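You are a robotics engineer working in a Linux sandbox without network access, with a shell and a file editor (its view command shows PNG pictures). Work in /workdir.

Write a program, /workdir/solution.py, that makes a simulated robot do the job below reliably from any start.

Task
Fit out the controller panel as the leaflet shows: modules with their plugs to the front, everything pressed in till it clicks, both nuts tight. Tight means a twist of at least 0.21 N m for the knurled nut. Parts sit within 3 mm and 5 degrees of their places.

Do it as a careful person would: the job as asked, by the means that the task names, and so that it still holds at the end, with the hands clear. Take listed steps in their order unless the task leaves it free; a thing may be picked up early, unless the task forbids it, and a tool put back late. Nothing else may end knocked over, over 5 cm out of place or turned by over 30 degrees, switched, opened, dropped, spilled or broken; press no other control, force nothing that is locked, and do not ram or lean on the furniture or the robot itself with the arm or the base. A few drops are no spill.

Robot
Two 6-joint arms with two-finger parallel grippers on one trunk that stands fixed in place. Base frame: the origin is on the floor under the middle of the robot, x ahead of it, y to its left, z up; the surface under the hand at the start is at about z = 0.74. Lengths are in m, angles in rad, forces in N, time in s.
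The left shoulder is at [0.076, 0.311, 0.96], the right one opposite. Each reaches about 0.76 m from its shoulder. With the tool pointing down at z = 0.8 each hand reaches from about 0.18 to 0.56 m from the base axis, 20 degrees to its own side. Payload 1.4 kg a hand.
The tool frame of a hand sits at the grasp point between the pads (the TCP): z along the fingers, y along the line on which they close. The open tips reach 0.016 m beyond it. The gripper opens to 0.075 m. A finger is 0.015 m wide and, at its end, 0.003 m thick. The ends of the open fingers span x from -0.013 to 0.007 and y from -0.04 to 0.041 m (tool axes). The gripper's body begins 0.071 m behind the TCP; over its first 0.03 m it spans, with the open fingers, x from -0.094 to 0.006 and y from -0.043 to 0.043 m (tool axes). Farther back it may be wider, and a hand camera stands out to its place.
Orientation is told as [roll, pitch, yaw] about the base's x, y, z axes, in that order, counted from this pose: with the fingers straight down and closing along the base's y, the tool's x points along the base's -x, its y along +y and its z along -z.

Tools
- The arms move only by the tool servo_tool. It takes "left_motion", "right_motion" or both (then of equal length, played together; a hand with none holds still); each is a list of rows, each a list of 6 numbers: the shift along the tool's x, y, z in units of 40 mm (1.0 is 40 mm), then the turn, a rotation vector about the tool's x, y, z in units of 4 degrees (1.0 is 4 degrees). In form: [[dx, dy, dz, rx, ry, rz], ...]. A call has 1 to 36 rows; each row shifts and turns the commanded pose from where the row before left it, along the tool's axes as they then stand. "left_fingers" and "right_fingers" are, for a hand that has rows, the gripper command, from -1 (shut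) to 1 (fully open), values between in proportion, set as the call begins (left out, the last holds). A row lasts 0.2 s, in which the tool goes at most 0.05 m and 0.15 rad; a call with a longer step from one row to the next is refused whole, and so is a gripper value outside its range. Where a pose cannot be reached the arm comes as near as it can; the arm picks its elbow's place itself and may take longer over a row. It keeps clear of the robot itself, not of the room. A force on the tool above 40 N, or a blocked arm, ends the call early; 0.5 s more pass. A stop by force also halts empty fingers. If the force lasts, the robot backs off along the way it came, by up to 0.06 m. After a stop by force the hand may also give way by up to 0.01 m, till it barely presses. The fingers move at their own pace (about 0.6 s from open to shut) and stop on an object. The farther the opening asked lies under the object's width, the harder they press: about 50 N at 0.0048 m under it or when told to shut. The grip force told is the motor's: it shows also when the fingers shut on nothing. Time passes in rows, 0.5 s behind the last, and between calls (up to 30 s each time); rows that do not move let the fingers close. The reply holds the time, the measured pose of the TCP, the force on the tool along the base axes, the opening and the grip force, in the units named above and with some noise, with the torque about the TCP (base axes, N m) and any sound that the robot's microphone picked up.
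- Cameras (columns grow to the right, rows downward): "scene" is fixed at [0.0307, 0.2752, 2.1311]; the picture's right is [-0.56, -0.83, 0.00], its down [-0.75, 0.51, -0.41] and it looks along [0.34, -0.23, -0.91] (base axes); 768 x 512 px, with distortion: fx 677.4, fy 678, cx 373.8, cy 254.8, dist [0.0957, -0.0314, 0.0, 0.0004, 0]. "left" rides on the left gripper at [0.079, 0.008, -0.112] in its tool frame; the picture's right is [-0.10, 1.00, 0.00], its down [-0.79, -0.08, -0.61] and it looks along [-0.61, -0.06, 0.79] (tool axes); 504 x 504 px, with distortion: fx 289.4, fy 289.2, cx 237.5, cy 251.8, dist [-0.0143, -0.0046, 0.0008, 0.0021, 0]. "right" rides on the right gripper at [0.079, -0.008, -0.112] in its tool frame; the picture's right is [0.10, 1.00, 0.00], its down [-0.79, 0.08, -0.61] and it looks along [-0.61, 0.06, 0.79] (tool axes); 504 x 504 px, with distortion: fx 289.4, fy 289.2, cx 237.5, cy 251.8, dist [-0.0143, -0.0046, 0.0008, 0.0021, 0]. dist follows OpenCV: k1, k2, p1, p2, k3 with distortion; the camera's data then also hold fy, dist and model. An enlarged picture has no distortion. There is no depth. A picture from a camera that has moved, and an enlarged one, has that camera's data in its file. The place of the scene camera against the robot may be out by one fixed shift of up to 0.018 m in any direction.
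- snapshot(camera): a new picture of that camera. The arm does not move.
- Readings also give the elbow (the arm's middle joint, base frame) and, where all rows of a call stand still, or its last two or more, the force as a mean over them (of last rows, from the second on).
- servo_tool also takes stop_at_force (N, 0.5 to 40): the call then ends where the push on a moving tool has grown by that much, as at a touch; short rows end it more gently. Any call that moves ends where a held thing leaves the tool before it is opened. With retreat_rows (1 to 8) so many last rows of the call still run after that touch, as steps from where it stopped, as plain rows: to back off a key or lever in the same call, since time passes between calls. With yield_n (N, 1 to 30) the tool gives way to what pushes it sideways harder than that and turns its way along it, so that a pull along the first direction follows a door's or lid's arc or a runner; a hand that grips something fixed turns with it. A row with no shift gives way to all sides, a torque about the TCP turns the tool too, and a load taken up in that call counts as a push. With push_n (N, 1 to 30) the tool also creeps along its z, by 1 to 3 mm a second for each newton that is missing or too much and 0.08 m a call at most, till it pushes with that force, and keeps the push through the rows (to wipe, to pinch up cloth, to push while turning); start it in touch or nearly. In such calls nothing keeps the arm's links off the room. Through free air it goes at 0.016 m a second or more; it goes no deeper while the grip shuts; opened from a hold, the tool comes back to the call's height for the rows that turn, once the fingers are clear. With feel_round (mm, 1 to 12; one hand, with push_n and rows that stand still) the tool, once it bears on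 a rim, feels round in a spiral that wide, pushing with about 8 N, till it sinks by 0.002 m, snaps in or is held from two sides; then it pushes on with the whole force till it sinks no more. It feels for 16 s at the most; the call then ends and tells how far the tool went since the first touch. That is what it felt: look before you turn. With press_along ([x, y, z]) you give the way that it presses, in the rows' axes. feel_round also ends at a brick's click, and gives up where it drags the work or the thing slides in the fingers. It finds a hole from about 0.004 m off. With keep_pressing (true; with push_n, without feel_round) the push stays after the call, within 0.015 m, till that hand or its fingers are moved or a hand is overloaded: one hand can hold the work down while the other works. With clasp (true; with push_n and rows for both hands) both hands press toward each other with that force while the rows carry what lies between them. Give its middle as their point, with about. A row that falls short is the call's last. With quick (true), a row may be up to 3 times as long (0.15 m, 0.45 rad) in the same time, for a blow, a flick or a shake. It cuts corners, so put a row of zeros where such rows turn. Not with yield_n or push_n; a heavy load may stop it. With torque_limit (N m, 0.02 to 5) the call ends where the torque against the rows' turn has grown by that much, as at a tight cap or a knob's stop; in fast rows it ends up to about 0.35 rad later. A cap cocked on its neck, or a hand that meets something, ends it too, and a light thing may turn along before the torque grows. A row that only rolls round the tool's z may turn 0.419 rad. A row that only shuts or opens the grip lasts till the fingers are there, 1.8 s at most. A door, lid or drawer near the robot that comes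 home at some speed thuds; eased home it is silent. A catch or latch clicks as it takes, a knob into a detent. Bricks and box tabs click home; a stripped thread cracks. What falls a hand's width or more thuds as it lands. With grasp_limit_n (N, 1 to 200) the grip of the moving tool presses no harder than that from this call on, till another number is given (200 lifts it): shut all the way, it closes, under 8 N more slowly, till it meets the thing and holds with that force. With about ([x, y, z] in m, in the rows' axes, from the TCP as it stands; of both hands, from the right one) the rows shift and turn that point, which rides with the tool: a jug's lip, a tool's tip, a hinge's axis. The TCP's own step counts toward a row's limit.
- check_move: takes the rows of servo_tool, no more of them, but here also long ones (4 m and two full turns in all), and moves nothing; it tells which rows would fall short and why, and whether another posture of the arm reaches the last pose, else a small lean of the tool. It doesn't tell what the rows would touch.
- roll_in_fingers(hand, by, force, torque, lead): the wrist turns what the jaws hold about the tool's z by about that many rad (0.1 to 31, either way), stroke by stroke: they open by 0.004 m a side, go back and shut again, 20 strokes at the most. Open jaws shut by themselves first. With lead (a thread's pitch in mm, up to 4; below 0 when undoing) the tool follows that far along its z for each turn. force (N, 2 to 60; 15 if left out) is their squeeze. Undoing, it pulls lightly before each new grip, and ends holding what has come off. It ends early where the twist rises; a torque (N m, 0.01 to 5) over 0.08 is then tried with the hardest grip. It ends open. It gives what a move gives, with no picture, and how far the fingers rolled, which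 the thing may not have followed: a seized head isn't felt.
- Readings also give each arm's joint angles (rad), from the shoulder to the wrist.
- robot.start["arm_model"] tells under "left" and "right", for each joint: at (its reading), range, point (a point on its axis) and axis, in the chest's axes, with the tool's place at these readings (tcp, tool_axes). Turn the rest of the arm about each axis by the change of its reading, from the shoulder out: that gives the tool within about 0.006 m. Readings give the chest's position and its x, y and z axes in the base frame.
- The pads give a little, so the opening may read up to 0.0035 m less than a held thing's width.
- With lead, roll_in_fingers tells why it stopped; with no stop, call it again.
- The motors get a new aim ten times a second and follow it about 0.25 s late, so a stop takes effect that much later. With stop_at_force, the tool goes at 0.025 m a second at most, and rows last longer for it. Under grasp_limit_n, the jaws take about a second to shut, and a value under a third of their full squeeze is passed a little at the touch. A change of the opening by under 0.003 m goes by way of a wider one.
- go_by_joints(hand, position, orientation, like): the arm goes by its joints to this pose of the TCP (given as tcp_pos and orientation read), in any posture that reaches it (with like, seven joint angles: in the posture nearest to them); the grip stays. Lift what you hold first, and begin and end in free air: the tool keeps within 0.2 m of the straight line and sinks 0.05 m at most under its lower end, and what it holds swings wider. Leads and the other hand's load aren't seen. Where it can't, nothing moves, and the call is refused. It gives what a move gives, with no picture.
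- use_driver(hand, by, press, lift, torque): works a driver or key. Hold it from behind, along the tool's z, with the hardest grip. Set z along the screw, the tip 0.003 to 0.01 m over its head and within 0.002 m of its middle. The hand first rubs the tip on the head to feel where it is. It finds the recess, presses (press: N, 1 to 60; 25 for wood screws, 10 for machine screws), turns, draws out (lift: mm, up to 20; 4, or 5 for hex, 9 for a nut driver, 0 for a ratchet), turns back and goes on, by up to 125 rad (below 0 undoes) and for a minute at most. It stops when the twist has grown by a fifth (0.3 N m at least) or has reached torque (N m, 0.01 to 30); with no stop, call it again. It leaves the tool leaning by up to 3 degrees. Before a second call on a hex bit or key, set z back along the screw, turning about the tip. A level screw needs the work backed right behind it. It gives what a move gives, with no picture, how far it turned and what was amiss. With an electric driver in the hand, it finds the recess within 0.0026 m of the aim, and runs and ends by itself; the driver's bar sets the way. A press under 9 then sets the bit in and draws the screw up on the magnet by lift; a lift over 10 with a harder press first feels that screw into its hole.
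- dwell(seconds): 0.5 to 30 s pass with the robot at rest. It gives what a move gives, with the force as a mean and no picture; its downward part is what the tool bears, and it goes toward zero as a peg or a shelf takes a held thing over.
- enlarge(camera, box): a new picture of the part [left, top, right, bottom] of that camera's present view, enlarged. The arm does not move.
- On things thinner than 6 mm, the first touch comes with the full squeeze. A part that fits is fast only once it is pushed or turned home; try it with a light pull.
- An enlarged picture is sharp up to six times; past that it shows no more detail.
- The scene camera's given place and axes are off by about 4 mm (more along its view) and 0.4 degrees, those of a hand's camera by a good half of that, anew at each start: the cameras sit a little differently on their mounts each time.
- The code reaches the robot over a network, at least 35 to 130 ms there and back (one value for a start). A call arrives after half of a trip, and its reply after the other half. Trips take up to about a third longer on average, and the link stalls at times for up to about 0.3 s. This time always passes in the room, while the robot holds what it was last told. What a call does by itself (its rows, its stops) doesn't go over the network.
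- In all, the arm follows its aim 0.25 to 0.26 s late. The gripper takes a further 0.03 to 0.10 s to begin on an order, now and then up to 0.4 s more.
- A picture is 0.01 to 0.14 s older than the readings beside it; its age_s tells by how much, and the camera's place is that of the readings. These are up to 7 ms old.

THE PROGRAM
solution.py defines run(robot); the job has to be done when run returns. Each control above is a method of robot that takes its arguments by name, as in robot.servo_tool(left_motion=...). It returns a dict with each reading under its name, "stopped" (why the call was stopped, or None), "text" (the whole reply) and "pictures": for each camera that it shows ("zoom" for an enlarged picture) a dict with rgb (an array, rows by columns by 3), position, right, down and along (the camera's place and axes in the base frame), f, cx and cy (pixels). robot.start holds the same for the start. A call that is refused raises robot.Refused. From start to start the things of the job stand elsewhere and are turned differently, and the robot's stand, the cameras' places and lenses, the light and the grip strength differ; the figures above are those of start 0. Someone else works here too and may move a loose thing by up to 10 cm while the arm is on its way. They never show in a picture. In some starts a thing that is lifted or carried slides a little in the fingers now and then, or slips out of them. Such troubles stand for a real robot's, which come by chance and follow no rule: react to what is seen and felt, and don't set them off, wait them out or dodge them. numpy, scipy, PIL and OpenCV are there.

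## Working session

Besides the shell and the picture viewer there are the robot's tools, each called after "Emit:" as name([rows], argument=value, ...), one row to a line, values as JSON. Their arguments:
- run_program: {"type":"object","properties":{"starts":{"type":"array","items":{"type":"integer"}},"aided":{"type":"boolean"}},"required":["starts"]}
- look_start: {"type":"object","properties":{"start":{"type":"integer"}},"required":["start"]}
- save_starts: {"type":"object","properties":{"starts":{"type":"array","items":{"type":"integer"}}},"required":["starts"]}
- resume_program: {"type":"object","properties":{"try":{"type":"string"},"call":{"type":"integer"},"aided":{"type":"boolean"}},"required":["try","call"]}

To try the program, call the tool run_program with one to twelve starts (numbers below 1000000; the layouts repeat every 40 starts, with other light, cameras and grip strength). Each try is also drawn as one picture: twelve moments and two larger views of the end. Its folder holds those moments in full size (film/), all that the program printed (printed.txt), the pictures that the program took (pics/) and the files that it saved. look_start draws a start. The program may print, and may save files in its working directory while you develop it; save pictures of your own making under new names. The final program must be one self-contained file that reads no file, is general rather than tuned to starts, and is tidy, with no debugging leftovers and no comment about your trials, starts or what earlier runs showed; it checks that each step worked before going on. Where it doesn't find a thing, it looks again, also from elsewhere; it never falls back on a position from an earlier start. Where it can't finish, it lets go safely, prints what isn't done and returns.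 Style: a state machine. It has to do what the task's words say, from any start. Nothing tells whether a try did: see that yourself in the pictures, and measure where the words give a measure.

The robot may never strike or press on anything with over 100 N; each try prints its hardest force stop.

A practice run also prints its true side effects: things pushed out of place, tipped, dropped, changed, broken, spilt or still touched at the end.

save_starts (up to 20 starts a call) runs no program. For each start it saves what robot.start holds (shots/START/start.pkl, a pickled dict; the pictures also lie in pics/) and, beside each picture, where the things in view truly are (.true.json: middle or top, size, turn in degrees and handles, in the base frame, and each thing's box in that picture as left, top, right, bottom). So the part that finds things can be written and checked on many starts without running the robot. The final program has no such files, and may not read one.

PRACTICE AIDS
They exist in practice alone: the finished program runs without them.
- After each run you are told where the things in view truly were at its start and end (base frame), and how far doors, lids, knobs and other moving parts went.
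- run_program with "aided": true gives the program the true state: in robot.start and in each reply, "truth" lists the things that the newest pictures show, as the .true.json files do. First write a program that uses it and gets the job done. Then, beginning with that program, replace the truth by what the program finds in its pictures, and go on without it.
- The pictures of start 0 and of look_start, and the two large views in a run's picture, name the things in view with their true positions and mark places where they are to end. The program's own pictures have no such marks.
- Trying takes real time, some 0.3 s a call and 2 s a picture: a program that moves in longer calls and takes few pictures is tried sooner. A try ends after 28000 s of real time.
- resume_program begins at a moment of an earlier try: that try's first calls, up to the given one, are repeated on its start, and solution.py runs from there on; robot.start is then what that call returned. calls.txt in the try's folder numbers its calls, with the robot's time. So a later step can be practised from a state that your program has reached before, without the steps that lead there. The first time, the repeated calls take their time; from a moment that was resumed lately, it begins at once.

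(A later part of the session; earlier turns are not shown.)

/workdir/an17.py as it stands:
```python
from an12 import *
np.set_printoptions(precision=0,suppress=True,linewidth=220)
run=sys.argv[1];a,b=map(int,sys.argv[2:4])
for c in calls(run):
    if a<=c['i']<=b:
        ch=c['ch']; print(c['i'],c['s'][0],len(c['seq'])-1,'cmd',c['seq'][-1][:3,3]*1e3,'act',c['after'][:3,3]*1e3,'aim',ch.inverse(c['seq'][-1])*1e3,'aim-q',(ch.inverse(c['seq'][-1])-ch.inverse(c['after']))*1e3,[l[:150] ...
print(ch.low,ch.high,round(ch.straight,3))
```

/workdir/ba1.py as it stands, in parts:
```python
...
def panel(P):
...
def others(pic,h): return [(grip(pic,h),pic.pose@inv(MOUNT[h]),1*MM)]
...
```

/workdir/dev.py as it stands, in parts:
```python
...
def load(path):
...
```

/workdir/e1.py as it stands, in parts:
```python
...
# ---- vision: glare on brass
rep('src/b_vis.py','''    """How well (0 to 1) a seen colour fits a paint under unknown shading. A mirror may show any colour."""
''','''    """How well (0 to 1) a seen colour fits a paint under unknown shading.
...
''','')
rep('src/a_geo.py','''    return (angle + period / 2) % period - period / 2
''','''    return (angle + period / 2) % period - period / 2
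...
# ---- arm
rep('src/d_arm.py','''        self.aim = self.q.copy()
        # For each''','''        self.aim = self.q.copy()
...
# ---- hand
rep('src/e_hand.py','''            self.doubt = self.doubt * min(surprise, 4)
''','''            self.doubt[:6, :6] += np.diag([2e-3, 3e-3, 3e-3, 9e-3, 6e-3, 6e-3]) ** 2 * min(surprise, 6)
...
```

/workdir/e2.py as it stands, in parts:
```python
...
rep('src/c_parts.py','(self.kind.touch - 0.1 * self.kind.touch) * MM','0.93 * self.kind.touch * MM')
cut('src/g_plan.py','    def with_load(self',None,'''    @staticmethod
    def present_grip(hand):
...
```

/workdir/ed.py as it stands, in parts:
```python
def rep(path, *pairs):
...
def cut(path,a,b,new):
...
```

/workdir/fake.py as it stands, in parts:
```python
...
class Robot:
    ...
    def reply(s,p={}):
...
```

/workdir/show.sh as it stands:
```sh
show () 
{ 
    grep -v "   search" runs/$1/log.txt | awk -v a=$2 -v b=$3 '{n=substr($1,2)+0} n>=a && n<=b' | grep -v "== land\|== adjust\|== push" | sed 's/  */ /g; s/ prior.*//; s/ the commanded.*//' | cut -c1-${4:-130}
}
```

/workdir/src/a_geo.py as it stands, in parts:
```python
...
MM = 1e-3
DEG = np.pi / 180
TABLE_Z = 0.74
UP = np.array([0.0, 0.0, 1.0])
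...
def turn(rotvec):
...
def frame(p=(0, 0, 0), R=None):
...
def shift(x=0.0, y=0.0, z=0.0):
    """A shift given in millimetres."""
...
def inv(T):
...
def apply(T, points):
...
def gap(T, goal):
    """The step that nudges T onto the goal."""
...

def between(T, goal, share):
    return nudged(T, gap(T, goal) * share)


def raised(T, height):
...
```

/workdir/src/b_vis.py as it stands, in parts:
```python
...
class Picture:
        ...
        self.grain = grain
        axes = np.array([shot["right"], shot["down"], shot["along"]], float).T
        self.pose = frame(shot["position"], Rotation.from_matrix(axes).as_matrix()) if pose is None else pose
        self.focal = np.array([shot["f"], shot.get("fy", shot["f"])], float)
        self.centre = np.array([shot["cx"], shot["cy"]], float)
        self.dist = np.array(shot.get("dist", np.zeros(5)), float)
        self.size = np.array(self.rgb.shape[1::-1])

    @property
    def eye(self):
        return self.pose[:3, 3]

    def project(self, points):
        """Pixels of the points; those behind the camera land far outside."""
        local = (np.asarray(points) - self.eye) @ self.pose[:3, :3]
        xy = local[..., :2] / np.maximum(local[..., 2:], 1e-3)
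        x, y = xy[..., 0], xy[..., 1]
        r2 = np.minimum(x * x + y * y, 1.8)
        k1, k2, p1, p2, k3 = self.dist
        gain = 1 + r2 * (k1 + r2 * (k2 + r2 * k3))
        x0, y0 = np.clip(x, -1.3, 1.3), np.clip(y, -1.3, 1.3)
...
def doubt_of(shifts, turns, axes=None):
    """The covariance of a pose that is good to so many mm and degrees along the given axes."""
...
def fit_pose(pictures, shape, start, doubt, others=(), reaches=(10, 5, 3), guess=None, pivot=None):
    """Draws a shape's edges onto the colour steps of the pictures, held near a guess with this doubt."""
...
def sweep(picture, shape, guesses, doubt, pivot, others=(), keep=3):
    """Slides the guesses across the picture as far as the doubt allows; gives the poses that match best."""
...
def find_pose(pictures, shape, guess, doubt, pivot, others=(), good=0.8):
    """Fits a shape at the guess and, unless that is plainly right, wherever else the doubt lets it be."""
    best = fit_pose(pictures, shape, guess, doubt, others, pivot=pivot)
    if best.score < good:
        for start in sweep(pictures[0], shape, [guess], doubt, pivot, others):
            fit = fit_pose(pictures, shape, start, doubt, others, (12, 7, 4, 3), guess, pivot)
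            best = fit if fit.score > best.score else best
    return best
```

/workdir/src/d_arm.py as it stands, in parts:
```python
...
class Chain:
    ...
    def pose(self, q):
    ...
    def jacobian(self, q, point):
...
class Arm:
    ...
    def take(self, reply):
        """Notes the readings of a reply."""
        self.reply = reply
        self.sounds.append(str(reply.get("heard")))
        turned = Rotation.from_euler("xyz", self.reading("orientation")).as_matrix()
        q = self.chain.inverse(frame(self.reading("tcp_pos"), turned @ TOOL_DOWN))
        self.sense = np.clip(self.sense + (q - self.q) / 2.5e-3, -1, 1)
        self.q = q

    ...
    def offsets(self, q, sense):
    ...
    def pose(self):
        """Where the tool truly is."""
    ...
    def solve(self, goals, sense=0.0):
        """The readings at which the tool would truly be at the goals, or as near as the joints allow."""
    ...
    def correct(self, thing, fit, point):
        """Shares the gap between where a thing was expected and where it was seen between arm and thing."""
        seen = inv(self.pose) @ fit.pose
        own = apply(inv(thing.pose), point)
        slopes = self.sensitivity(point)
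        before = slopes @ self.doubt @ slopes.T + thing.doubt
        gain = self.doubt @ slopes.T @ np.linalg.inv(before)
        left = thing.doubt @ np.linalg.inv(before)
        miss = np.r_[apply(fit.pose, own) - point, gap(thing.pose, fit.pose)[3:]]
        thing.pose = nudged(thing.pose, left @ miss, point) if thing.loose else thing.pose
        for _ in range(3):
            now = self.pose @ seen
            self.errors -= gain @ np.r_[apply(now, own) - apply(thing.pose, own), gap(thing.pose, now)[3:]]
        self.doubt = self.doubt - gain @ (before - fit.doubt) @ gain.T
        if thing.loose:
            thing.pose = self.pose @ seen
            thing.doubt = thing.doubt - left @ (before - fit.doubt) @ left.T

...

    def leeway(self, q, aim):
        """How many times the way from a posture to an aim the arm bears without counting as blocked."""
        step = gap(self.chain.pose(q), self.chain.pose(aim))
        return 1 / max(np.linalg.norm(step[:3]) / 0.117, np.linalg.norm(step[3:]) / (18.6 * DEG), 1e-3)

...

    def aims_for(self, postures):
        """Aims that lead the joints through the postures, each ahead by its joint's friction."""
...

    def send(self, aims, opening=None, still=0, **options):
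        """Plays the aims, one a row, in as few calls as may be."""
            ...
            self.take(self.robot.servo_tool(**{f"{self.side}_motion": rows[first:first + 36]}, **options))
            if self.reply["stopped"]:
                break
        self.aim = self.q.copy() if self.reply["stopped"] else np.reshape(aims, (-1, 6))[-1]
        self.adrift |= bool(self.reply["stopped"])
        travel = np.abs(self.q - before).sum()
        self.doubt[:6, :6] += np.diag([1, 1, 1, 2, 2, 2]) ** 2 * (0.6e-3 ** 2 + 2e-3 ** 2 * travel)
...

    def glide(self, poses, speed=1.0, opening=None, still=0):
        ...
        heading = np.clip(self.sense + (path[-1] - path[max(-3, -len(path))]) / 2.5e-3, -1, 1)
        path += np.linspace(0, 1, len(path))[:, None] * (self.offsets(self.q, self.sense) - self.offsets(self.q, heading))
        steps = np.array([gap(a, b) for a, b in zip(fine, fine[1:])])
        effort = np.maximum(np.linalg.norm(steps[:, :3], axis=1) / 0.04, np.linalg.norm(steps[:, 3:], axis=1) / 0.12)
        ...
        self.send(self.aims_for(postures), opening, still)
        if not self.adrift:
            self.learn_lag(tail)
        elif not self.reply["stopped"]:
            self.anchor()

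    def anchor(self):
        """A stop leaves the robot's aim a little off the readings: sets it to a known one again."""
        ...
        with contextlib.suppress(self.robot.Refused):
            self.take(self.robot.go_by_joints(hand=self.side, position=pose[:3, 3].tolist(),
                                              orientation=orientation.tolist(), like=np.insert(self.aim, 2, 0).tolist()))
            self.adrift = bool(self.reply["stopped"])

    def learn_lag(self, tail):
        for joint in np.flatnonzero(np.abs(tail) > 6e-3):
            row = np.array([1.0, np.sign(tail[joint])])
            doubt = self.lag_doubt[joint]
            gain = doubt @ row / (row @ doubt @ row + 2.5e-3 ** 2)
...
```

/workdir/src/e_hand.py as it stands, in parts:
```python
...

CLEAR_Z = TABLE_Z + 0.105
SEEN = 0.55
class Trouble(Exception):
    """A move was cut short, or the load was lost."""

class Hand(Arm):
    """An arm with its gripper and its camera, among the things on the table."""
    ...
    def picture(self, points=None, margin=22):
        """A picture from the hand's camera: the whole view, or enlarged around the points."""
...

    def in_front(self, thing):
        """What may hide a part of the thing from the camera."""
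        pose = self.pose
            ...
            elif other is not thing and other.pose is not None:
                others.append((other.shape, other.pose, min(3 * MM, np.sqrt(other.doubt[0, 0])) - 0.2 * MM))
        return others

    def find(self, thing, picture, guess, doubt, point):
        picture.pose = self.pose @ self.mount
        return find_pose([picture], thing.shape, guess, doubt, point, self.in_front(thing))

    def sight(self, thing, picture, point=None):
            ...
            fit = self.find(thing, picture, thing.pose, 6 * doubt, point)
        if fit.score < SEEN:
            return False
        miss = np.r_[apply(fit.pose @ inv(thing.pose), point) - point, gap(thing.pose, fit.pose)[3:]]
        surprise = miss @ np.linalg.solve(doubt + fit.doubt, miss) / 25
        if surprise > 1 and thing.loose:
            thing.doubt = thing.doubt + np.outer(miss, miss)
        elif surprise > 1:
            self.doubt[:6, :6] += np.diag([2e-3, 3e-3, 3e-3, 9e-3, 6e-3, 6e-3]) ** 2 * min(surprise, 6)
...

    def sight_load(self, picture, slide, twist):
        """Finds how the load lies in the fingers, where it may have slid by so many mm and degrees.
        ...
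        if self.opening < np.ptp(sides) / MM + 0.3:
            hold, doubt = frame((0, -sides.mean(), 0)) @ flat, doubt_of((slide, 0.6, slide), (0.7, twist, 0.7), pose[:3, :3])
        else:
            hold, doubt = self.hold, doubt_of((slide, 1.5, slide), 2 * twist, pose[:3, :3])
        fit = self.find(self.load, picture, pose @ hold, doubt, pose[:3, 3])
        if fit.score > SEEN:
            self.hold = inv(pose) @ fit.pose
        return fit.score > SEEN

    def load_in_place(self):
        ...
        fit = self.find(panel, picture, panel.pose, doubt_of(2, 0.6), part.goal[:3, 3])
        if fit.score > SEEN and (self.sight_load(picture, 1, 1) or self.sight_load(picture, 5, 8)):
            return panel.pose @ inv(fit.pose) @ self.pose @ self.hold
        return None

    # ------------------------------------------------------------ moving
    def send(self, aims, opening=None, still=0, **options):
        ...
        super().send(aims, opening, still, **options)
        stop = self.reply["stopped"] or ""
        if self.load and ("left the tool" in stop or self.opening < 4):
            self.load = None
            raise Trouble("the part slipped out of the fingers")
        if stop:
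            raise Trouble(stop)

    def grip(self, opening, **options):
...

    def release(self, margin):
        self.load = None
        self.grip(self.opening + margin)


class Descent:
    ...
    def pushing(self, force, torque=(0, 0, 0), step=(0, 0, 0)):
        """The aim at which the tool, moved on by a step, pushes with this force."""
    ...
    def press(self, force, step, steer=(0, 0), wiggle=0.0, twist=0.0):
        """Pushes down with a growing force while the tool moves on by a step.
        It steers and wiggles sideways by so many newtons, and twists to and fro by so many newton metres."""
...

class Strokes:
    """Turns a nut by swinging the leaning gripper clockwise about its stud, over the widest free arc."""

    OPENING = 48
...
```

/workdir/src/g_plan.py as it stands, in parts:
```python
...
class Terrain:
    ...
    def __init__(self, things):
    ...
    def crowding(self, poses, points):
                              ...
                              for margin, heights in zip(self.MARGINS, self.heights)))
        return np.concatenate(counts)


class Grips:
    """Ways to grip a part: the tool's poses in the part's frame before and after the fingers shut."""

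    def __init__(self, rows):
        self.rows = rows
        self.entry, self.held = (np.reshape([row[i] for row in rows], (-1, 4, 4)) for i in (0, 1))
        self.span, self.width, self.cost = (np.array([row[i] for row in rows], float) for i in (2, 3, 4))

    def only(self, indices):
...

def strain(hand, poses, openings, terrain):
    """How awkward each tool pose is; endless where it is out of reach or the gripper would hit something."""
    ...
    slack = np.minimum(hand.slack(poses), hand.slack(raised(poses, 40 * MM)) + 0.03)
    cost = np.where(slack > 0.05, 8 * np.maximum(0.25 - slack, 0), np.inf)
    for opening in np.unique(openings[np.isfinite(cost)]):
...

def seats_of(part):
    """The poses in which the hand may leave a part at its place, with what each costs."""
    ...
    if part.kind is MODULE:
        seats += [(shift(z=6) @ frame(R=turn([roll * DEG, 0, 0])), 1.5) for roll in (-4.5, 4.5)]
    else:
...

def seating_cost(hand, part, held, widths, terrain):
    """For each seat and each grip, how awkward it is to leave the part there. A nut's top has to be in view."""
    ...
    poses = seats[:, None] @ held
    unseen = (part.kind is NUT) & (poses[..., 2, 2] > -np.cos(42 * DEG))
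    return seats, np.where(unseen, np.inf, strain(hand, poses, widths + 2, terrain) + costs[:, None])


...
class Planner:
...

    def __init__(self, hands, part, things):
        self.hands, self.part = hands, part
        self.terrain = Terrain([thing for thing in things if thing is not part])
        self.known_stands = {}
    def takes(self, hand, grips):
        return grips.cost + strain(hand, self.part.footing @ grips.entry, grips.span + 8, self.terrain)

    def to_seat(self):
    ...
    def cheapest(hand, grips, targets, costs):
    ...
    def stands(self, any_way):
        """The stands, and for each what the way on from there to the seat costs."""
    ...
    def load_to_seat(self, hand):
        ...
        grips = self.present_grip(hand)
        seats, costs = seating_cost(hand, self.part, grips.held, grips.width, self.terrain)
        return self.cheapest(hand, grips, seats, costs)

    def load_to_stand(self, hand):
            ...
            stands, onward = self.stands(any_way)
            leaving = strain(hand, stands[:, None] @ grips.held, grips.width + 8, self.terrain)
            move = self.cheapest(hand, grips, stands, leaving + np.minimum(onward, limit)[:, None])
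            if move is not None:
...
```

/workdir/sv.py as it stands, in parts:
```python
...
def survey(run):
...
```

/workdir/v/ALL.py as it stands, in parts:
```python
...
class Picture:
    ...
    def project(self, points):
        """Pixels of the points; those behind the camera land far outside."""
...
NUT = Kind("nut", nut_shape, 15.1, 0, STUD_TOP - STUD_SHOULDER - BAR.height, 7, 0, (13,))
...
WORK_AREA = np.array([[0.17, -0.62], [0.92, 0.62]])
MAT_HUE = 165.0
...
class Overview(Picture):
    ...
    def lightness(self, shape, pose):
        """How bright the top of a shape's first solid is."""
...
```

```bash
cd /workdir; python an19.py 013 | cut -c1-260; python - <<'EOF'
import pickle
R=pickle.load(open('/workdir/runs/013_start9/rec.pkl','rb'))
for i,(n,k,r) in enumerate(R['rec'],1):
    if 'out of reach' in r['text']: print(i,n,{a:(b if 'motion' not in a else len(b)) for a,b in k.items()},[l for l in r['text'].split('\n') if 'reach' in l], r.keys()); 
EOF
```

```text
013_start0 225 l 33 q [ 498.  210. 2725. -520. 1771.  323.] aim [-2688.  1086.  1473.   888.  1336. -2872.] left hand OOR: row 8 (row 8: the arm would meet the robot's body; short by 0.022 m and 0.0 rad)
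013_start0 227 l 26 q [ 482. 1192.  325.  909. 1746.  323.] aim [ 491.  942. 1298.  273. 1775.  314.] left hand OOR: row 9 (row 9: the arm is stretched; short by 0.039 m and 0.017 rad)
013_start0 229 l 16 q [ 481. 1187.  293.  915. 1745.  323.] aim [ 479.  952.  908.  633. 1751.  316.] left hand OOR: row 1 (row 1: the arm is stretched; short by 0.029 m and 0.017 rad)
013_start0 231 l 2 q [ 480. 1151.  292.  904. 1743.  323.] aim [ 480. 1167.  284.  917. 1736.  325.] left hand OOR: row 1 (row 1: the arm is stretched; short by 0.042 m and 0.052 rad)
013_start13 1092 r 2 q [ -66. 1267.  878.  252. 1015. -615.] aim [ -70. 1313.  849.  302.  996. -609.] right hand OOR: row 1 (row 1: CANT; short by 0.0 m and 0.07 rad)
013_start8 587 l 25 q [  297.   927.  1086.  1038.  1380. -1177.] aim [ 322.  944. 1073. 1053. 1868. 1422.] left hand OOR: row 1 (row 1: CANT; short by 0.0 m and 0.052 rad)
013_start8 589 l 36 q [  326.  1025.   909.  1318.  1404. -2030.] aim [ 304.  877. 1143.  913. 1439. -731.] left hand OOR: row 7 (row 7: joint 6 at its end (1 is at the shoulder); short by 0.002 m and 0.105 rad)
013_start9 558 r 2 q [-137. 1242.  949.  380.  740. -911.] aim [-137. 1278.  945.  407.  747. -905.] right hand OOR: row 1 (row 1: CANT; short by 0.0 m and 0.07 rad)
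558 servo_tool {'right_motion': 2, 'right_fingers': 0.2533333333333334} ["right hand out of reach, approached as far as the arm can: row 1 (row 1: the arm can't take that pose from this posture; short by 0.0 m and 0.07 rad)"] dict_keys(['stopped', 'text', 't', 'left_tcp_pos', 'left_orientation', 'left_wrist_force', 'left_mean force', 'left_wrist_torque', 'left_opening', 'left_finger_force', 'left_joint angles', 'left_elbow', 'right_tcp_pos', 'right_orientation', 'right_wrist_force', 'right_mean force', 'right_wrist_torque', 'right_opening', 'right_finger_force', 'right_joint angles', 'right_elbow', 'right hand out of reach, approached as far as the arm can', "right joints allow a turn about the tool's z of", 'chest position', 'chest axes', 'stops so far', 'pictures'])
```

```bash
cd /workdir; . ./show.sh; show 013_start9 553 566 150 | head -30; python an17.py 013_start9 554 563 | cut -c1-200; echo; show 013_start8 580 592 150; python an17.py 013_start8 583 590 | cut -c1-220; python - <<'EOF'
import pickle
R=pickle.load(open('/workdir/runs/013_start9/rec.pkl','rb'))
print(R['rec'][557][2]['text'])
print(R['rec'][557][1])
EOF
```

```text
[554 803s] fit#230 steel bar 0.93/184 d [ 0.6 -0.1 1. -0.1 0.2 -0.1]
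[558 810s] >> servo_tool None right hand out of reach, approached as far as the arm can: row 1 (row 1: the arm can't take that pose from this posture;
[559 811s] == look_around steel bar
[561 816s] fit#231 panel 0.90/307 d [-1. -0.5 0.2 0. -0. 0.1]
[561 816s] steel bar [ 687. -292. 745. -6. 1. 49.]
[561 816s] == choose steel bar
[561 816s] == plan steel bar
[561 816s] right lean 55 from 49 to 90 tip [29. 0. 1.] skew 0 seat dz 0 cost 6.5
[561 816s] == approach steel bar
[563 821s] fit#232 steel bar 0.92/112 d [-4.3 -1.2 1.3 1.1 2. -0.7]
[563 821s] == pick steel bar
[565 822s] fit#233 steel bar 0.93/119 d [ 1.7 0.8 1.1 -0.1 -0.2 0. ]
555 r 5 cmd [ 664. -281.  755.] act [ 661. -281.  761.] aim [-137. 1259.  934.  381.  728. -909.] aim-q [  0.  31. -36.   5.   1.  -4.] []
556 r 2 cmd [ 652. -282.  737.] act [ 659. -281.  757.] aim [-137. 1278.  945.  407.  747. -905.] aim-q [  0.  39. -16.  19.  20.   3.] []
557 r 4 cmd [ 652. -282.  737.] act [ 663. -283.  758.] aim [-137. 1278.  945.  407.  747. -905.] aim-q [ 0. 35. -7. 29.  8.  5.] []
558 r 2 cmd [ 652. -282.  737.] act [ 664. -283.  759.] aim [-137. 1278.  945.  407.  747. -905.] aim-q [-0. 36. -5. 27.  7.  6.] ["right hand out of reach, approached as far as the arm can: row 1 (ro
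559 r 5 cmd [ 666. -284.  791.] act [ 660. -282.  785.] aim [-137. 1189.  921.  458.  747. -908.] aim-q [  -0.   53. -153.  143.    9.    4.] []
560 r 19 cmd [ 460. -278.  907.] act [ 451. -279.  893.] aim [  53.  640. 1258. 1178. 1569.   -5.] aim-q [   1.   94. -201.  170.    4.   10.] []
562 r 16 cmd [ 680. -264.  777.] act [ 676. -262.  789.] aim [ -92. 1235.  894.  356.  820. -706.] aim-q [  -5.   97. -177.  147.   -5.   -2.] []
[-3. -2.  0. -2.  0. -2.] [3. 2. 3. 2. 3. 2.] 0.24

[581 1020s] fit#325 panel 0.94/216 d [ 0. -0.7 0.4 0.1 0.2 0.1]
[581 1020s] fit#326 brass nut 0.94/154 d [-0.7 0.1 -0.6 -0.1 -0.2 -0.8]
[583 1022s] fit#327 panel 0.91/187 d [ 0.1 0.2 -0.4 0.1 -0.1 -0.1]
[584 1023s] height -0.57 start err [-0.8 0.3 -5.5 -0.2 0.1 0.1]
[584 1023s] == screw brass nut
[587 1033s] >> servo_tool None left hand out of reach, approached as far as the arm can: row 1 (row 1: the arm can't take that pose from this posture;
[588 1033s] fit#328 panel 0.92/313 d [ 0.2 -0.4 -0.4 -0.5 0.4 -0.2]
[588 1033s] fit#329 brass nut 0.98/141 d [-0.6 0.3 0.8 0.1 -0.9 -0.7]
[588 1033s] height 0.25 start err [ -0.3 12.6 -2. 0.6 2.6 -148.1]
[588 1033s] == screw brass nut
[589 1035s] >> servo_tool None left hand out of reach, approached as far as the arm can: row 7 (row 7: joint 6 at its end (1 is at the shoulder); shor
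584 l 3 cmd [528. 150. 815.] act [529. 151. 818.] aim [ 323.  944. 1083. 1043. 1867. 1421.] aim-q [ 5.  8. -4.  3.  9.  6.] []
585 l 3 cmd [531. 149. 827.] act [529. 151. 824.] aim [ 323.  933. 1057. 1066. 1866. 1418.] aim-q [ 5. -2. -8.  2.  9.  2.] []
586 l 21 cmd [524. 159. 816.] act [525. 165. 822.] aim [  301.   945.  1078.  1039.  1342. -1206.] aim-q [  2.  16.  -6.  -1. -35. -26.] []
587 l 25 cmd [529. 151. 818.] act [525. 166. 822.] aim [ 322.  944. 1073. 1053. 1868. 1422.] aim-q [  24.   17.  -14.   15.  489. 2599.] ["left hand out of reach, approached as far as the arm can: row 1 (row 1: the arm c
589 l 36 cmd [528. 161. 832.] act [527. 155. 821.] aim [ 304.  877. 1143.  913. 1439. -731.] aim-q [ -22. -147.  233. -405.   35. 1299.] ['left hand out of reach, approached as far as the arm can: row 7 (row 7: joint 6 a
590 l 36 cmd [530. 155. 833.] act [520. 151. 810.] aim [ 308.  858. 1181.  814. 1623.  108.] aim-q [ -23. -107.  116. -234.  243. 1304.] []
[-3. -2.  0. -2.  0. -2.] [3. 2. 3. 2. 3. 2.] 0.24
t: 809.7
left_tcp_pos: [0.1834, 0.4339, 0.9006]
left_orientation: [-0.002, 0.11, 0.923]
left_wrist_force: [0.3, -0.3, -0.2]
left_mean force: [0.22, 0.08, 0.22]
left_wrist_torque: [0.07, 0.02, -0.02]
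left_opening: 0.026
left_finger_force: 0.0
left_joint angles: [-0.853, -0.016, 0.0, 2.189, 1.079, 1.56, 0.07]
left_elbow: [0.071, 0.3119, 1.2238]
right_tcp_pos: [0.6638, -0.2829, 0.7587]
right_orientation: [-0.08, -0.965, 1.073]
right_wrist_force: [-0.1, -0.6, -0.3]
right_mean force: [0.45, 0.14, -0.05]
right_wrist_torque: [0.04, -0.03, -0.02]
right_opening: 0.0477
right_finger_force: 0.1
right_joint angles: [-0.138, 1.243, 0.0, 0.948, 0.38, 0.738, -0.911]
right_elbow: [0.327, -0.3369, 1.0449]
right hand out of reach, approached as far as the arm can: row 1 (row 1: the arm can't take that pose from this posture; short by 0.0 m and 0.07 rad)
right joints allow a turn about the tool's z of: [0.873, -1.047]
chest position: [0.0001, 0.0001, 0.96]
chest axes: [[1.0, 0.0, 0.0], [0.0, 1.0, 0.0], [0.0, 0.0, 1.0]]
stops so far: 2
{'right_motion': [[0.0, 0.0, 0.0, 0.0, 0.0, 0.0], [0.0, 0.0, 0.0, 0.0, 0.0, 0.0]], 'right_fingers': 0.2533333333333334}
```

```bash
cd /workdir; cp -r src src_013; cat > e3.py <<'EOF'
from ed import *
# ---- vision
rep('src/b_vis.py','''    """Fits a shape at the guess and, unless that is plainly right, wherever else the doubt lets it be."""
    best = fit_pose(pictures, shape, guess, doubt, others, pivot=pivot)
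    if best.score < good:
        for start in sweep(pictures[0], shape, [guess], doubt, pivot, others):
            fit = fit_pose(pictures, shape, start, doubt, others, (12, 7, 4, 3), guess, pivot)
            best = fit if fit.score > best.score else best
    return best
''','''    """Fits a shape at the guess and, unless that is plainly right, wherever else the doubt lets it be."""
    def merit(fit):
        miss = gap_at(guess, fit.pose, pivot)
        return fit.score - 0.01 * np.clip(miss @ np.linalg.solve(doubt, miss) - 8, 0, 25)

    fits = [fit_pose(pictures, shape, guess, doubt, others, pivot=pivot)]
    if fits[0].score < good:
        fits += [fit_pose(pictures, shape, start, doubt, others, (12, 7, 4, 3), guess, pivot)
                 for start in sweep(pictures[0], shape, [guess], doubt, pivot, others)]
    return max(fits, key=merit)
''')
rep('src/a_geo.py','''def between(T, goal, share):''','''def gap_at(T, goal, pivot):
    """The step that nudges T onto the goal about a pivot."""
    return np.r_[apply(goal @ inv(T), pivot) - pivot, gap(T, goal)[3:]]


def between(T, goal, share):''')
# ---- arm
cut('src/d_arm.py','    def leeway(self, q, aim):','    def aims_for(self','')
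rep('src/d_arm.py',
'''        own = apply(inv(thing.pose), point)
        slopes''','''        own = apply(inv(thing.pose), point)
        slopes''',
'''        miss = np.r_[apply(fit.pose, own) - point, gap(thing.pose, fit.pose)[3:]]
''','''        miss = gap_at(thing.pose, fit.pose, point)
''',
'''        self.reply = reply
''','''        self.reply = reply
        self.stop = reply.get("stopped") or ("out of reach" if "out of reach" in reply.get("text", "") else "")
''',
'''            if self.reply["stopped"]:
                break
        self.aim = self.q.copy() if self.reply["stopped"] else np.reshape(aims, (-1, 6))[-1]
        self.adrift |= bool(self.reply["stopped"])
''','''            if self.stop:
                break
        self.aim = self.q.copy() if self.stop else np.reshape(aims, (-1, 6))[-1]
        self.adrift |= bool(self.stop)
''',
'''        path += np.linspace(0, 1, len(path))[:, None] * (self.offsets(self.q, self.sense) - self.offsets(self.q, heading))
''','''        path += np.linspace(0, self.offsets(self.q, self.sense) - self.offsets(self.q, heading), len(path))
''',
'''        if not self.adrift:
            self.learn_lag(tail)
        elif not self.reply["stopped"]:
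            self.anchor()
''','''        if self.adrift:
            self.anchor()
        else:
            self.learn_lag(tail)
''',
'''            self.take(self.robot.go_by_joints(hand=self.side, position=pose[:3, 3].tolist(),
                                              orientation=orientation.tolist(), like=np.insert(self.aim, 2, 0).tolist()))
            self.adrift = bool(self.reply["stopped"])
''','''            self.take(self.robot.go_by_joints(hand=self.side, position=pose[:3, 3].tolist(),
                                              orientation=orientation.tolist(),
                                              like=np.insert(self.aim, 2, 0).tolist()))
            self.adrift = bool(self.stop)
''',
'''    def learn_lag(self, tail):
        for joint in np.flatnonzero(np.abs(tail) > 6e-3):
''','''    def learn_lag(self, tail):
        self.adrift = np.abs(self.aim - self.q - self.lag[:, 0]).max() > 0.07
        for joint in np.flatnonzero(np.abs(tail) > 6e-3) if not self.adrift else ():
''')
# ---- hand
rep('src/e_hand.py',
'CLEAR_Z = TABLE_Z + 0.105','CLEAR_Z = TABLE_Z + 0.125',
'''class Hand(Arm):''','''class Blocked(Trouble):
    """The tool fell too far behind its aim."""


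class Hand(Arm):''',
'''    def in_front(self, thing):
        """What may hide a part of the thing from the camera."""''','''    def in_front(self, thing, error):
        """What may hide a part of the thing from the camera, to which the table seems moved by an error."""''',
'''                others.append((other.shape, other.pose, min(3 * MM, np.sqrt(other.doubt[0, 0])) - 0.2 * MM))''',
'''                others.append((other.shape, error @ other.pose, min(3 * MM, np.sqrt(other.doubt[0, 0])) - 0.2 * MM))''',
'''    def find(self, thing, picture, guess, doubt, point):
        picture.pose = self.pose @ self.mount
        return find_pose([picture], thing.shape, guess, doubt, point, self.in_front(thing))''',
'''    def find(self, thing, picture, guess, doubt, point, error=np.eye(4)):
        picture.pose = self.pose @ self.mount
        return find_pose([picture], thing.shape, guess, doubt, point, self.in_front(thing, error))''',
'''        miss = np.r_[apply(fit.pose @ inv(thing.pose), point) - point, gap(thing.pose, fit.pose)[3:]]
''','''        miss = gap_at(thing.pose, fit.pose, point)
''',
'''    def sight_load(self, picture, slide, twist):''','''    def sight_load(self, picture, slide, twist, error=np.eye(4), least=SEEN):''',
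'''            hold, doubt = frame((0, -sides.mean(), 0)) @ flat, doubt_of((slide, 0.6, slide), (0.7, twist, 0.7), pose[:3, :3])
''','''            hold = frame((0, -sides.mean(), 0)) @ flat
            doubt = doubt_of((slide, 0.6, slide), (0.7, twist, 0.7), pose[:3, :3])
''',
'''        fit = self.find(self.load, picture, pose @ hold, doubt, pose[:3, 3])
        if fit.score > SEEN:
            self.hold = inv(pose) @ fit.pose
        return fit.score > SEEN
''','''        fit = self.find(self.load, picture, pose @ hold, doubt, pose[:3, 3], error)
        if fit.score > least:
            self.hold = inv(pose) @ fit.pose
        return fit.score > least
''',
'''        if fit.score > SEEN and (self.sight_load(picture, 1, 1) or self.sight_load(picture, 5, 8)):
            return panel.pose @ inv(fit.pose) @ self.pose @ self.hold
        return None
''','''        if fit.score < SEEN:
            return None
        error = fit.pose @ inv(panel.pose)
        if not self.sight_load(picture, 1, 1, error):
            self.sight_load(picture, 5, 8, error, 0.72)
        return inv(error) @ self.pose @ self.hold
''',
'''        stop = self.reply["stopped"] or ""
        if self.load and ("left the tool" in stop or self.opening < 4):
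            self.load = None
            raise Trouble("the part slipped out of the fingers")
        if stop:
            raise Trouble(stop)
''','''        if self.load and ("left the tool" in self.stop or self.opening < 4):
            self.load = None
            raise Trouble("the part slipped out of the fingers")
        if self.stop:
            raise (Blocked if "blocked" in self.stop else Trouble)(self.stop)
''',
'''    def release(self, margin):
        self.load = None
        self.grip(self.opening + margin)
''','''    def release(self, margin, step=(0, 0, 0)):
        """Opens the fingers by so many mm, while the tool gives way by a step."""
        self.load = None
        posture = self.q + np.linalg.solve(self.chain.jacobian(self.q, self.pose[:3, 3]), np.r_[step, 0, 0, 0])
        self.send(self.aims_for([posture]) if np.any(step) else self.aim, self.opening + margin, still=1)
''',
'''    @property
    def hardest(self):
        return self.hand.hardest(self.path[-1], self.point)

''','')
cut('src/e_hand.py','''        """Pushes down with a growing force''','''

class Strokes:''','''        """Pushes down with a force that swells and ebbs again, while the tool moves on by a step.
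        It steers and wiggles sideways by so many newtons, and twists to and fro by so many newton metres."""
        swell = np.r_[0, 0.25, 0.5, 0.75, 0.95, [1, 0.92] * (4 if wiggle else 1), 1]
        aims = []
        for i, (grown, share) in enumerate(zip(swell, np.linspace(0, 1, len(swell)))):
            sway = wiggle * (share < 1) * np.array([np.sin(1.25 * i), 0.7 * np.sin(0.75 * i)])
            aims.append(self.pushing((*(np.multiply(steer, 1 - share) + sway), -4 - (force - 4) * grown),
                                     UP * twist * np.sin(0.9 * i) * (share < 1), np.multiply(step, min(1, i / 3))))
        aims += [self.pushing(-ebb * UP, step=step) for ebb in np.linspace(force, 3, 4)[1:]]
        with contextlib.suppress(Blocked):
            self.hand.send(aims)
''')
# ---- planner
rep('src/g_plan.py',
'''        return np.concatenate(counts)

''','''        return np.concatenate(counts)

    def veiling(self, eyes, points):
        """For each eye, the share of the points that it can't see."""
        rays = points + np.linspace(0.04, 1, 25)[:, None, None] * (eyes[:, None, None] - points)
        x, y, z = np.moveaxis((rays - np.r_[WORK_AREA[0], TABLE_Z]) / MM, -1, 0)
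        last = np.array(self.heights[0].shape) - 1
        tops = self.heights[0][(x + 1).astype(int).clip(0, last[0]), (y + 1).astype(int).clip(0, last[1])]
        return (z < tops - 1.0).any(1).mean(1)

''',
'''def strain(hand, poses, openings, terrain):''','''def strain(hand, poses, openings, terrain, least_slack=0.05):''',
'''    cost = np.where(slack > 0.05, 8 *''','''    cost = np.where(slack > least_slack, 8 *''',
'''def seats_of(part):''','''def lenient_strain(hand, poses, openings, terrain):
    """The strain, where poses that are only just out of bounds may be taken at a price."""
    return np.minimum(strain(hand, poses, openings, terrain),
                      4 + strain(hand, raised(poses, 3 * MM), openings - 3, terrain, 0.01))


def with_blindness(costs, hand, poses, part, pose, terrain):
    """The costs of tool poses, raised where the hand's camera would have a poor view of the part at a pose."""
    corners = apply(pose, part.shape.solids[0][2])
    corners = corners[::max(1, len(corners) // 8)]
    these = np.isfinite(costs)
    hidden = terrain.veiling((poses[these] @ hand.mount)[:, :3, 3], np.vstack([corners, (corners + corners.mean(0)) / 2]))
    costs[these] += 1.5 * hidden + 6 * hidden ** 4
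    return costs


def seats_of(part):''',
'''        seats += [(shift(z=6) @ frame(R=turn([roll * DEG, 0, 0])), 1.5) for roll in (-4.5, 4.5)]''',
'''        seats += [(shift(z=6) @ frame(R=turn([roll * DEG, 0, 0])), abs(roll) / 3) for roll in (-4.5, 4.5, 6)]''',
'''def seating_cost(hand, part, held, widths, terrain):''','''def seating_cost(hand, part, held, widths, terrain, judge=strain):''',
'''    unseen = (part.kind is NUT) & (poses[..., 2, 2] > -np.cos(42 * DEG))
    return seats, np.where(unseen, np.inf, strain(hand, poses, widths + 2, terrain) + costs[:, None])
''','''    unseen = (part.kind is NUT) & (poses[..., 2, 2] > -np.cos(44 * DEG))
    costs = np.where(unseen, np.inf, judge(hand, poses, widths + 2, terrain) + costs[:, None])
    return seats, with_blindness(costs, hand, raised(poses, 5 * MM), part, raised(seats[0], 5 * MM), terrain)
''',
'''    def __init__(self, hands, part, things):
        self.hands, self.part = hands, part
''','''    def __init__(self, hands, part, things, failures):
        self.hands, self.part, self.failures = hands, part, failures
''',
'''        return grips.cost + strain(hand, self.part.footing @ grips.entry, grips.span + 8, self.terrain)
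''','''        """What each grip costs on the part as it lies; more where one like it has come to nothing."""
        poses = self.part.footing @ grips.entry
        costs = grips.cost + strain(hand, poses, grips.span + 8, self.terrain)
        for move in self.failures:
            costs += (move.hand is hand) * ((grips.entry * move.entry)[:, :3, :3].sum((1, 2)) > 1 + 2 * np.cos(0.3))
        return with_blindness(costs, hand, raised(poses, 25 * MM), self.part, self.part.pose, self.terrain)
''',
'''        seats, costs = seating_cost(hand, self.part, grips.held, grips.width, self.terrain)
        return self.cheapest(hand, grips, seats, costs)''','''        seats, costs = seating_cost(hand, self.part, grips.held, grips.width, self.terrain, lenient_strain)
        return self.cheapest(hand, grips, seats, costs)''',
'''            leaving = strain(hand, stands[:, None] @ grips.held, grips.width + 8, self.terrain)
            move = self''','''            leaving = lenient_strain(hand, stands[:, None] @ grips.held, grips.width + 8, self.terrain)
            move = self''')
EOF
python e3.py; cat sv2.py
```

```text
"""survey against truth, on a run's first scene tiles"""
from sv import *
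for run in sys.argv[1:]:
    n=int(run.split('start')[1]);j,view,sc=survey(run);sh=j.panel.pose[:3,3]-[.574,.030,.74]
    print(run,' '.join(f'{t.name.split()[0][:3]}{t.name.split()[-1][0]}:{s*100:.0f}' for t,s in sc.items()))
    o=''
    for t in j.things[1:]:
        if t.pose is None: o+=f' MISSING {t.name};'
        elif not t.loose or 'bar' in t.name: o+=f' {t.name} {((apply(t.pose,[0,0,.004])-sh)*1e3).round()} y{yaw_of(t.pose)/DEG:.0f} t{tilt_of(t.pose)/DEG:.0f};'
    print('    ',o)
```

```bash
cd /workdir; cat sv.py; cat > t9.py <<'EOF'
from sv import *
import io,contextlib
for run in sorted(glob.glob('runs/01[13]_start*')):
    run=run[5:]
    j,view,sc=survey(run); o=''
    hsv=cv2.cvtColor(view.rgb,cv2.COLOR_RGB2HSV); mat=(hsv[...,1]>.4)&(np.abs(hsv[...,0]-MAT_HUE)<22)&(hsv[...,2]>20)
    for t in j.things:
        if t.name.split()[0] in('grey','white'):
            if t.pose is None: o+=f' {t.name} NONE {sc[t]:.2f} |'; continue
            c=view.project(t.pose[:3,3]).astype(int); w=np.s_[max(0,c[1]-100):c[1]+100,max(0,c[0]-100):c[0]+100]
            o+=f' {t.name[0]}{t.name.split()[1][0]} {sc[t]:.2f} L{view.lightness(t.shape,t.pose):.0f} r{view.lightness(t.shape,t.pose)/np.median(hsv[w][...,2][mat[w]]):.2f} |'
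    print(run,o,flush=True)
EOF
timeout 560 python t9.py
```

```text
"""sv.py RUN... : overview with found things for a run's first scene view"""
from ov import *
def tiles(run):
    R=rec(run);out=[]
    for i,(n,k,r) in enumerate(R['rec']):
        if k.get('camera')=='scene': out.append(Picture(shot(run,i+1)))
        elif out: break
    return out
def survey(run):
    view=Overview(tiles(run))
    class Rb: pass
    r=Rb();r.start=pickle.load(open('shots/0/start.pkl','rb'));j=Job(r);j.scene_view=lambda:view
    scores={};_s=search
    def s2(v,t,k):
        f=_s(v,t,k);scores[t]=f.score;return f
    import dev;dev.search=s2;j.survey();dev.search=_s
    return j,view,scores
if __name__=='__main__':
    ims=[]
    for run in sys.argv[1:]:
        j,view,sc=survey(run)
        print(run,' '.join(f'{t.name.split()[0][:3]}{t.name.split()[-1][0]}:{s:.2f}' for t,s in sc.items()))
        for t in j.things:
            if t.pose is not None and ('bar' in t.name or 'nut' in t.name): print('   ',t.name,pr(t.pose).round(),round(tilt_of(t.pose)/DEG))
        ims.append(overlay(view,[(t.shape,t.pose) for t in j.things if t.pose is not None],gain=.7)[100:800,130:1450])
    mont(ims,1,'v/a.png',1 if len(ims)<3 else .7)
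011_start0  gm 0.98 L104 r1.38 | wm 0.92 L180 r1.99 | gp 0.98 L96 r1.25 | wp 0.98 L160 r2.01 |
011_start1  gm 0.93 L98 r1.38 | wm 0.93 L164 r2.09 | gp 0.96 L96 r1.26 | wp 0.97 L152 r2.01 |
011_start10  gm 0.91 L112 r1.41 | wm 0.89 L196 r2.00 | gp 0.96 L107 r1.22 | wp 0.97 L171 r1.92 |
011_start12  gm 0.68 L88 r1.39 | white module NONE 0.49 | gp 0.89 L121 r1.59 | white plug NONE 0.49 |
011_start17  gm 0.93 L94 r1.53 | wm 0.73 L161 r2.44 | gp 0.95 L90 r1.19 | wp 0.98 L141 r1.88 |
011_start18  gm 0.86 L86 r1.57 | wm 0.82 L148 r2.22 | gp 0.96 L126 r1.90 | white plug NONE 0.54 |
011_start6  gm 0.87 L92 r1.46 | wm 0.71 L157 r2.09 | gp 0.96 L134 r1.96 | white plug NONE 0.49 |
011_start7  gm 0.96 L91 r1.40 | wm 0.85 L161 r2.04 | gp 0.90 L83 r1.30 | wp 0.92 L136 r1.98 |
013_start0  gm 0.98 L104 r1.38 | wm 0.92 L180 r1.99 | gp 0.98 L95 r1.25 | wp 0.98 L160 r2.01 |
013_start11  gm 0.96 L99 r1.52 | wm 0.84 L171 r2.11 | gp 0.97 L98 r1.31 | wp 0.98 L156 r2.08 |
013_start13  gm 0.97 L120 r1.46 | wm 0.96 L199 r2.17 | gp 0.91 L109 r1.20 | wp 0.93 L177 r1.96 |
013_start14  gm 0.85 L96 r1.35 | wm 0.96 L168 r2.07 | gp 0.95 L135 r1.80 | white plug NONE 0.55 |
013_start2  gm 0.93 L94 r1.50 | wm 0.75 L167 r2.30 | gp 0.94 L138 r1.93 | white plug NONE 0.52 |
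013_start3  gm 0.97 L91 r1.50 | wm 0.85 L156 r1.98 | gp 0.91 L89 r1.22 | wp 0.98 L134 r1.88 |
013_start5  gm 0.94 L103 r1.83 | wm 0.83 L160 r2.33 | gp 0.95 L97 r1.24 | wp 0.97 L148 r1.93 |
013_start7  gm 0.96 L91 r1.40 | wm 0.85 L161 r2.04 | gp 0.90 L83 r1.31 | wp 0.93 L136 r1.98 |
013_start8  gm 0.91 L79 r1.37 | wm 0.92 L154 r2.11 | gp 0.95 L79 r1.24 | wp 0.96 L131 r2.10 |
013_start9  gm 0.96 L83 r1.29 | wm 0.95 L156 r1.96 | gp 0.91 L81 r1.22 | wp 1.00 L133 r2.00 |
```

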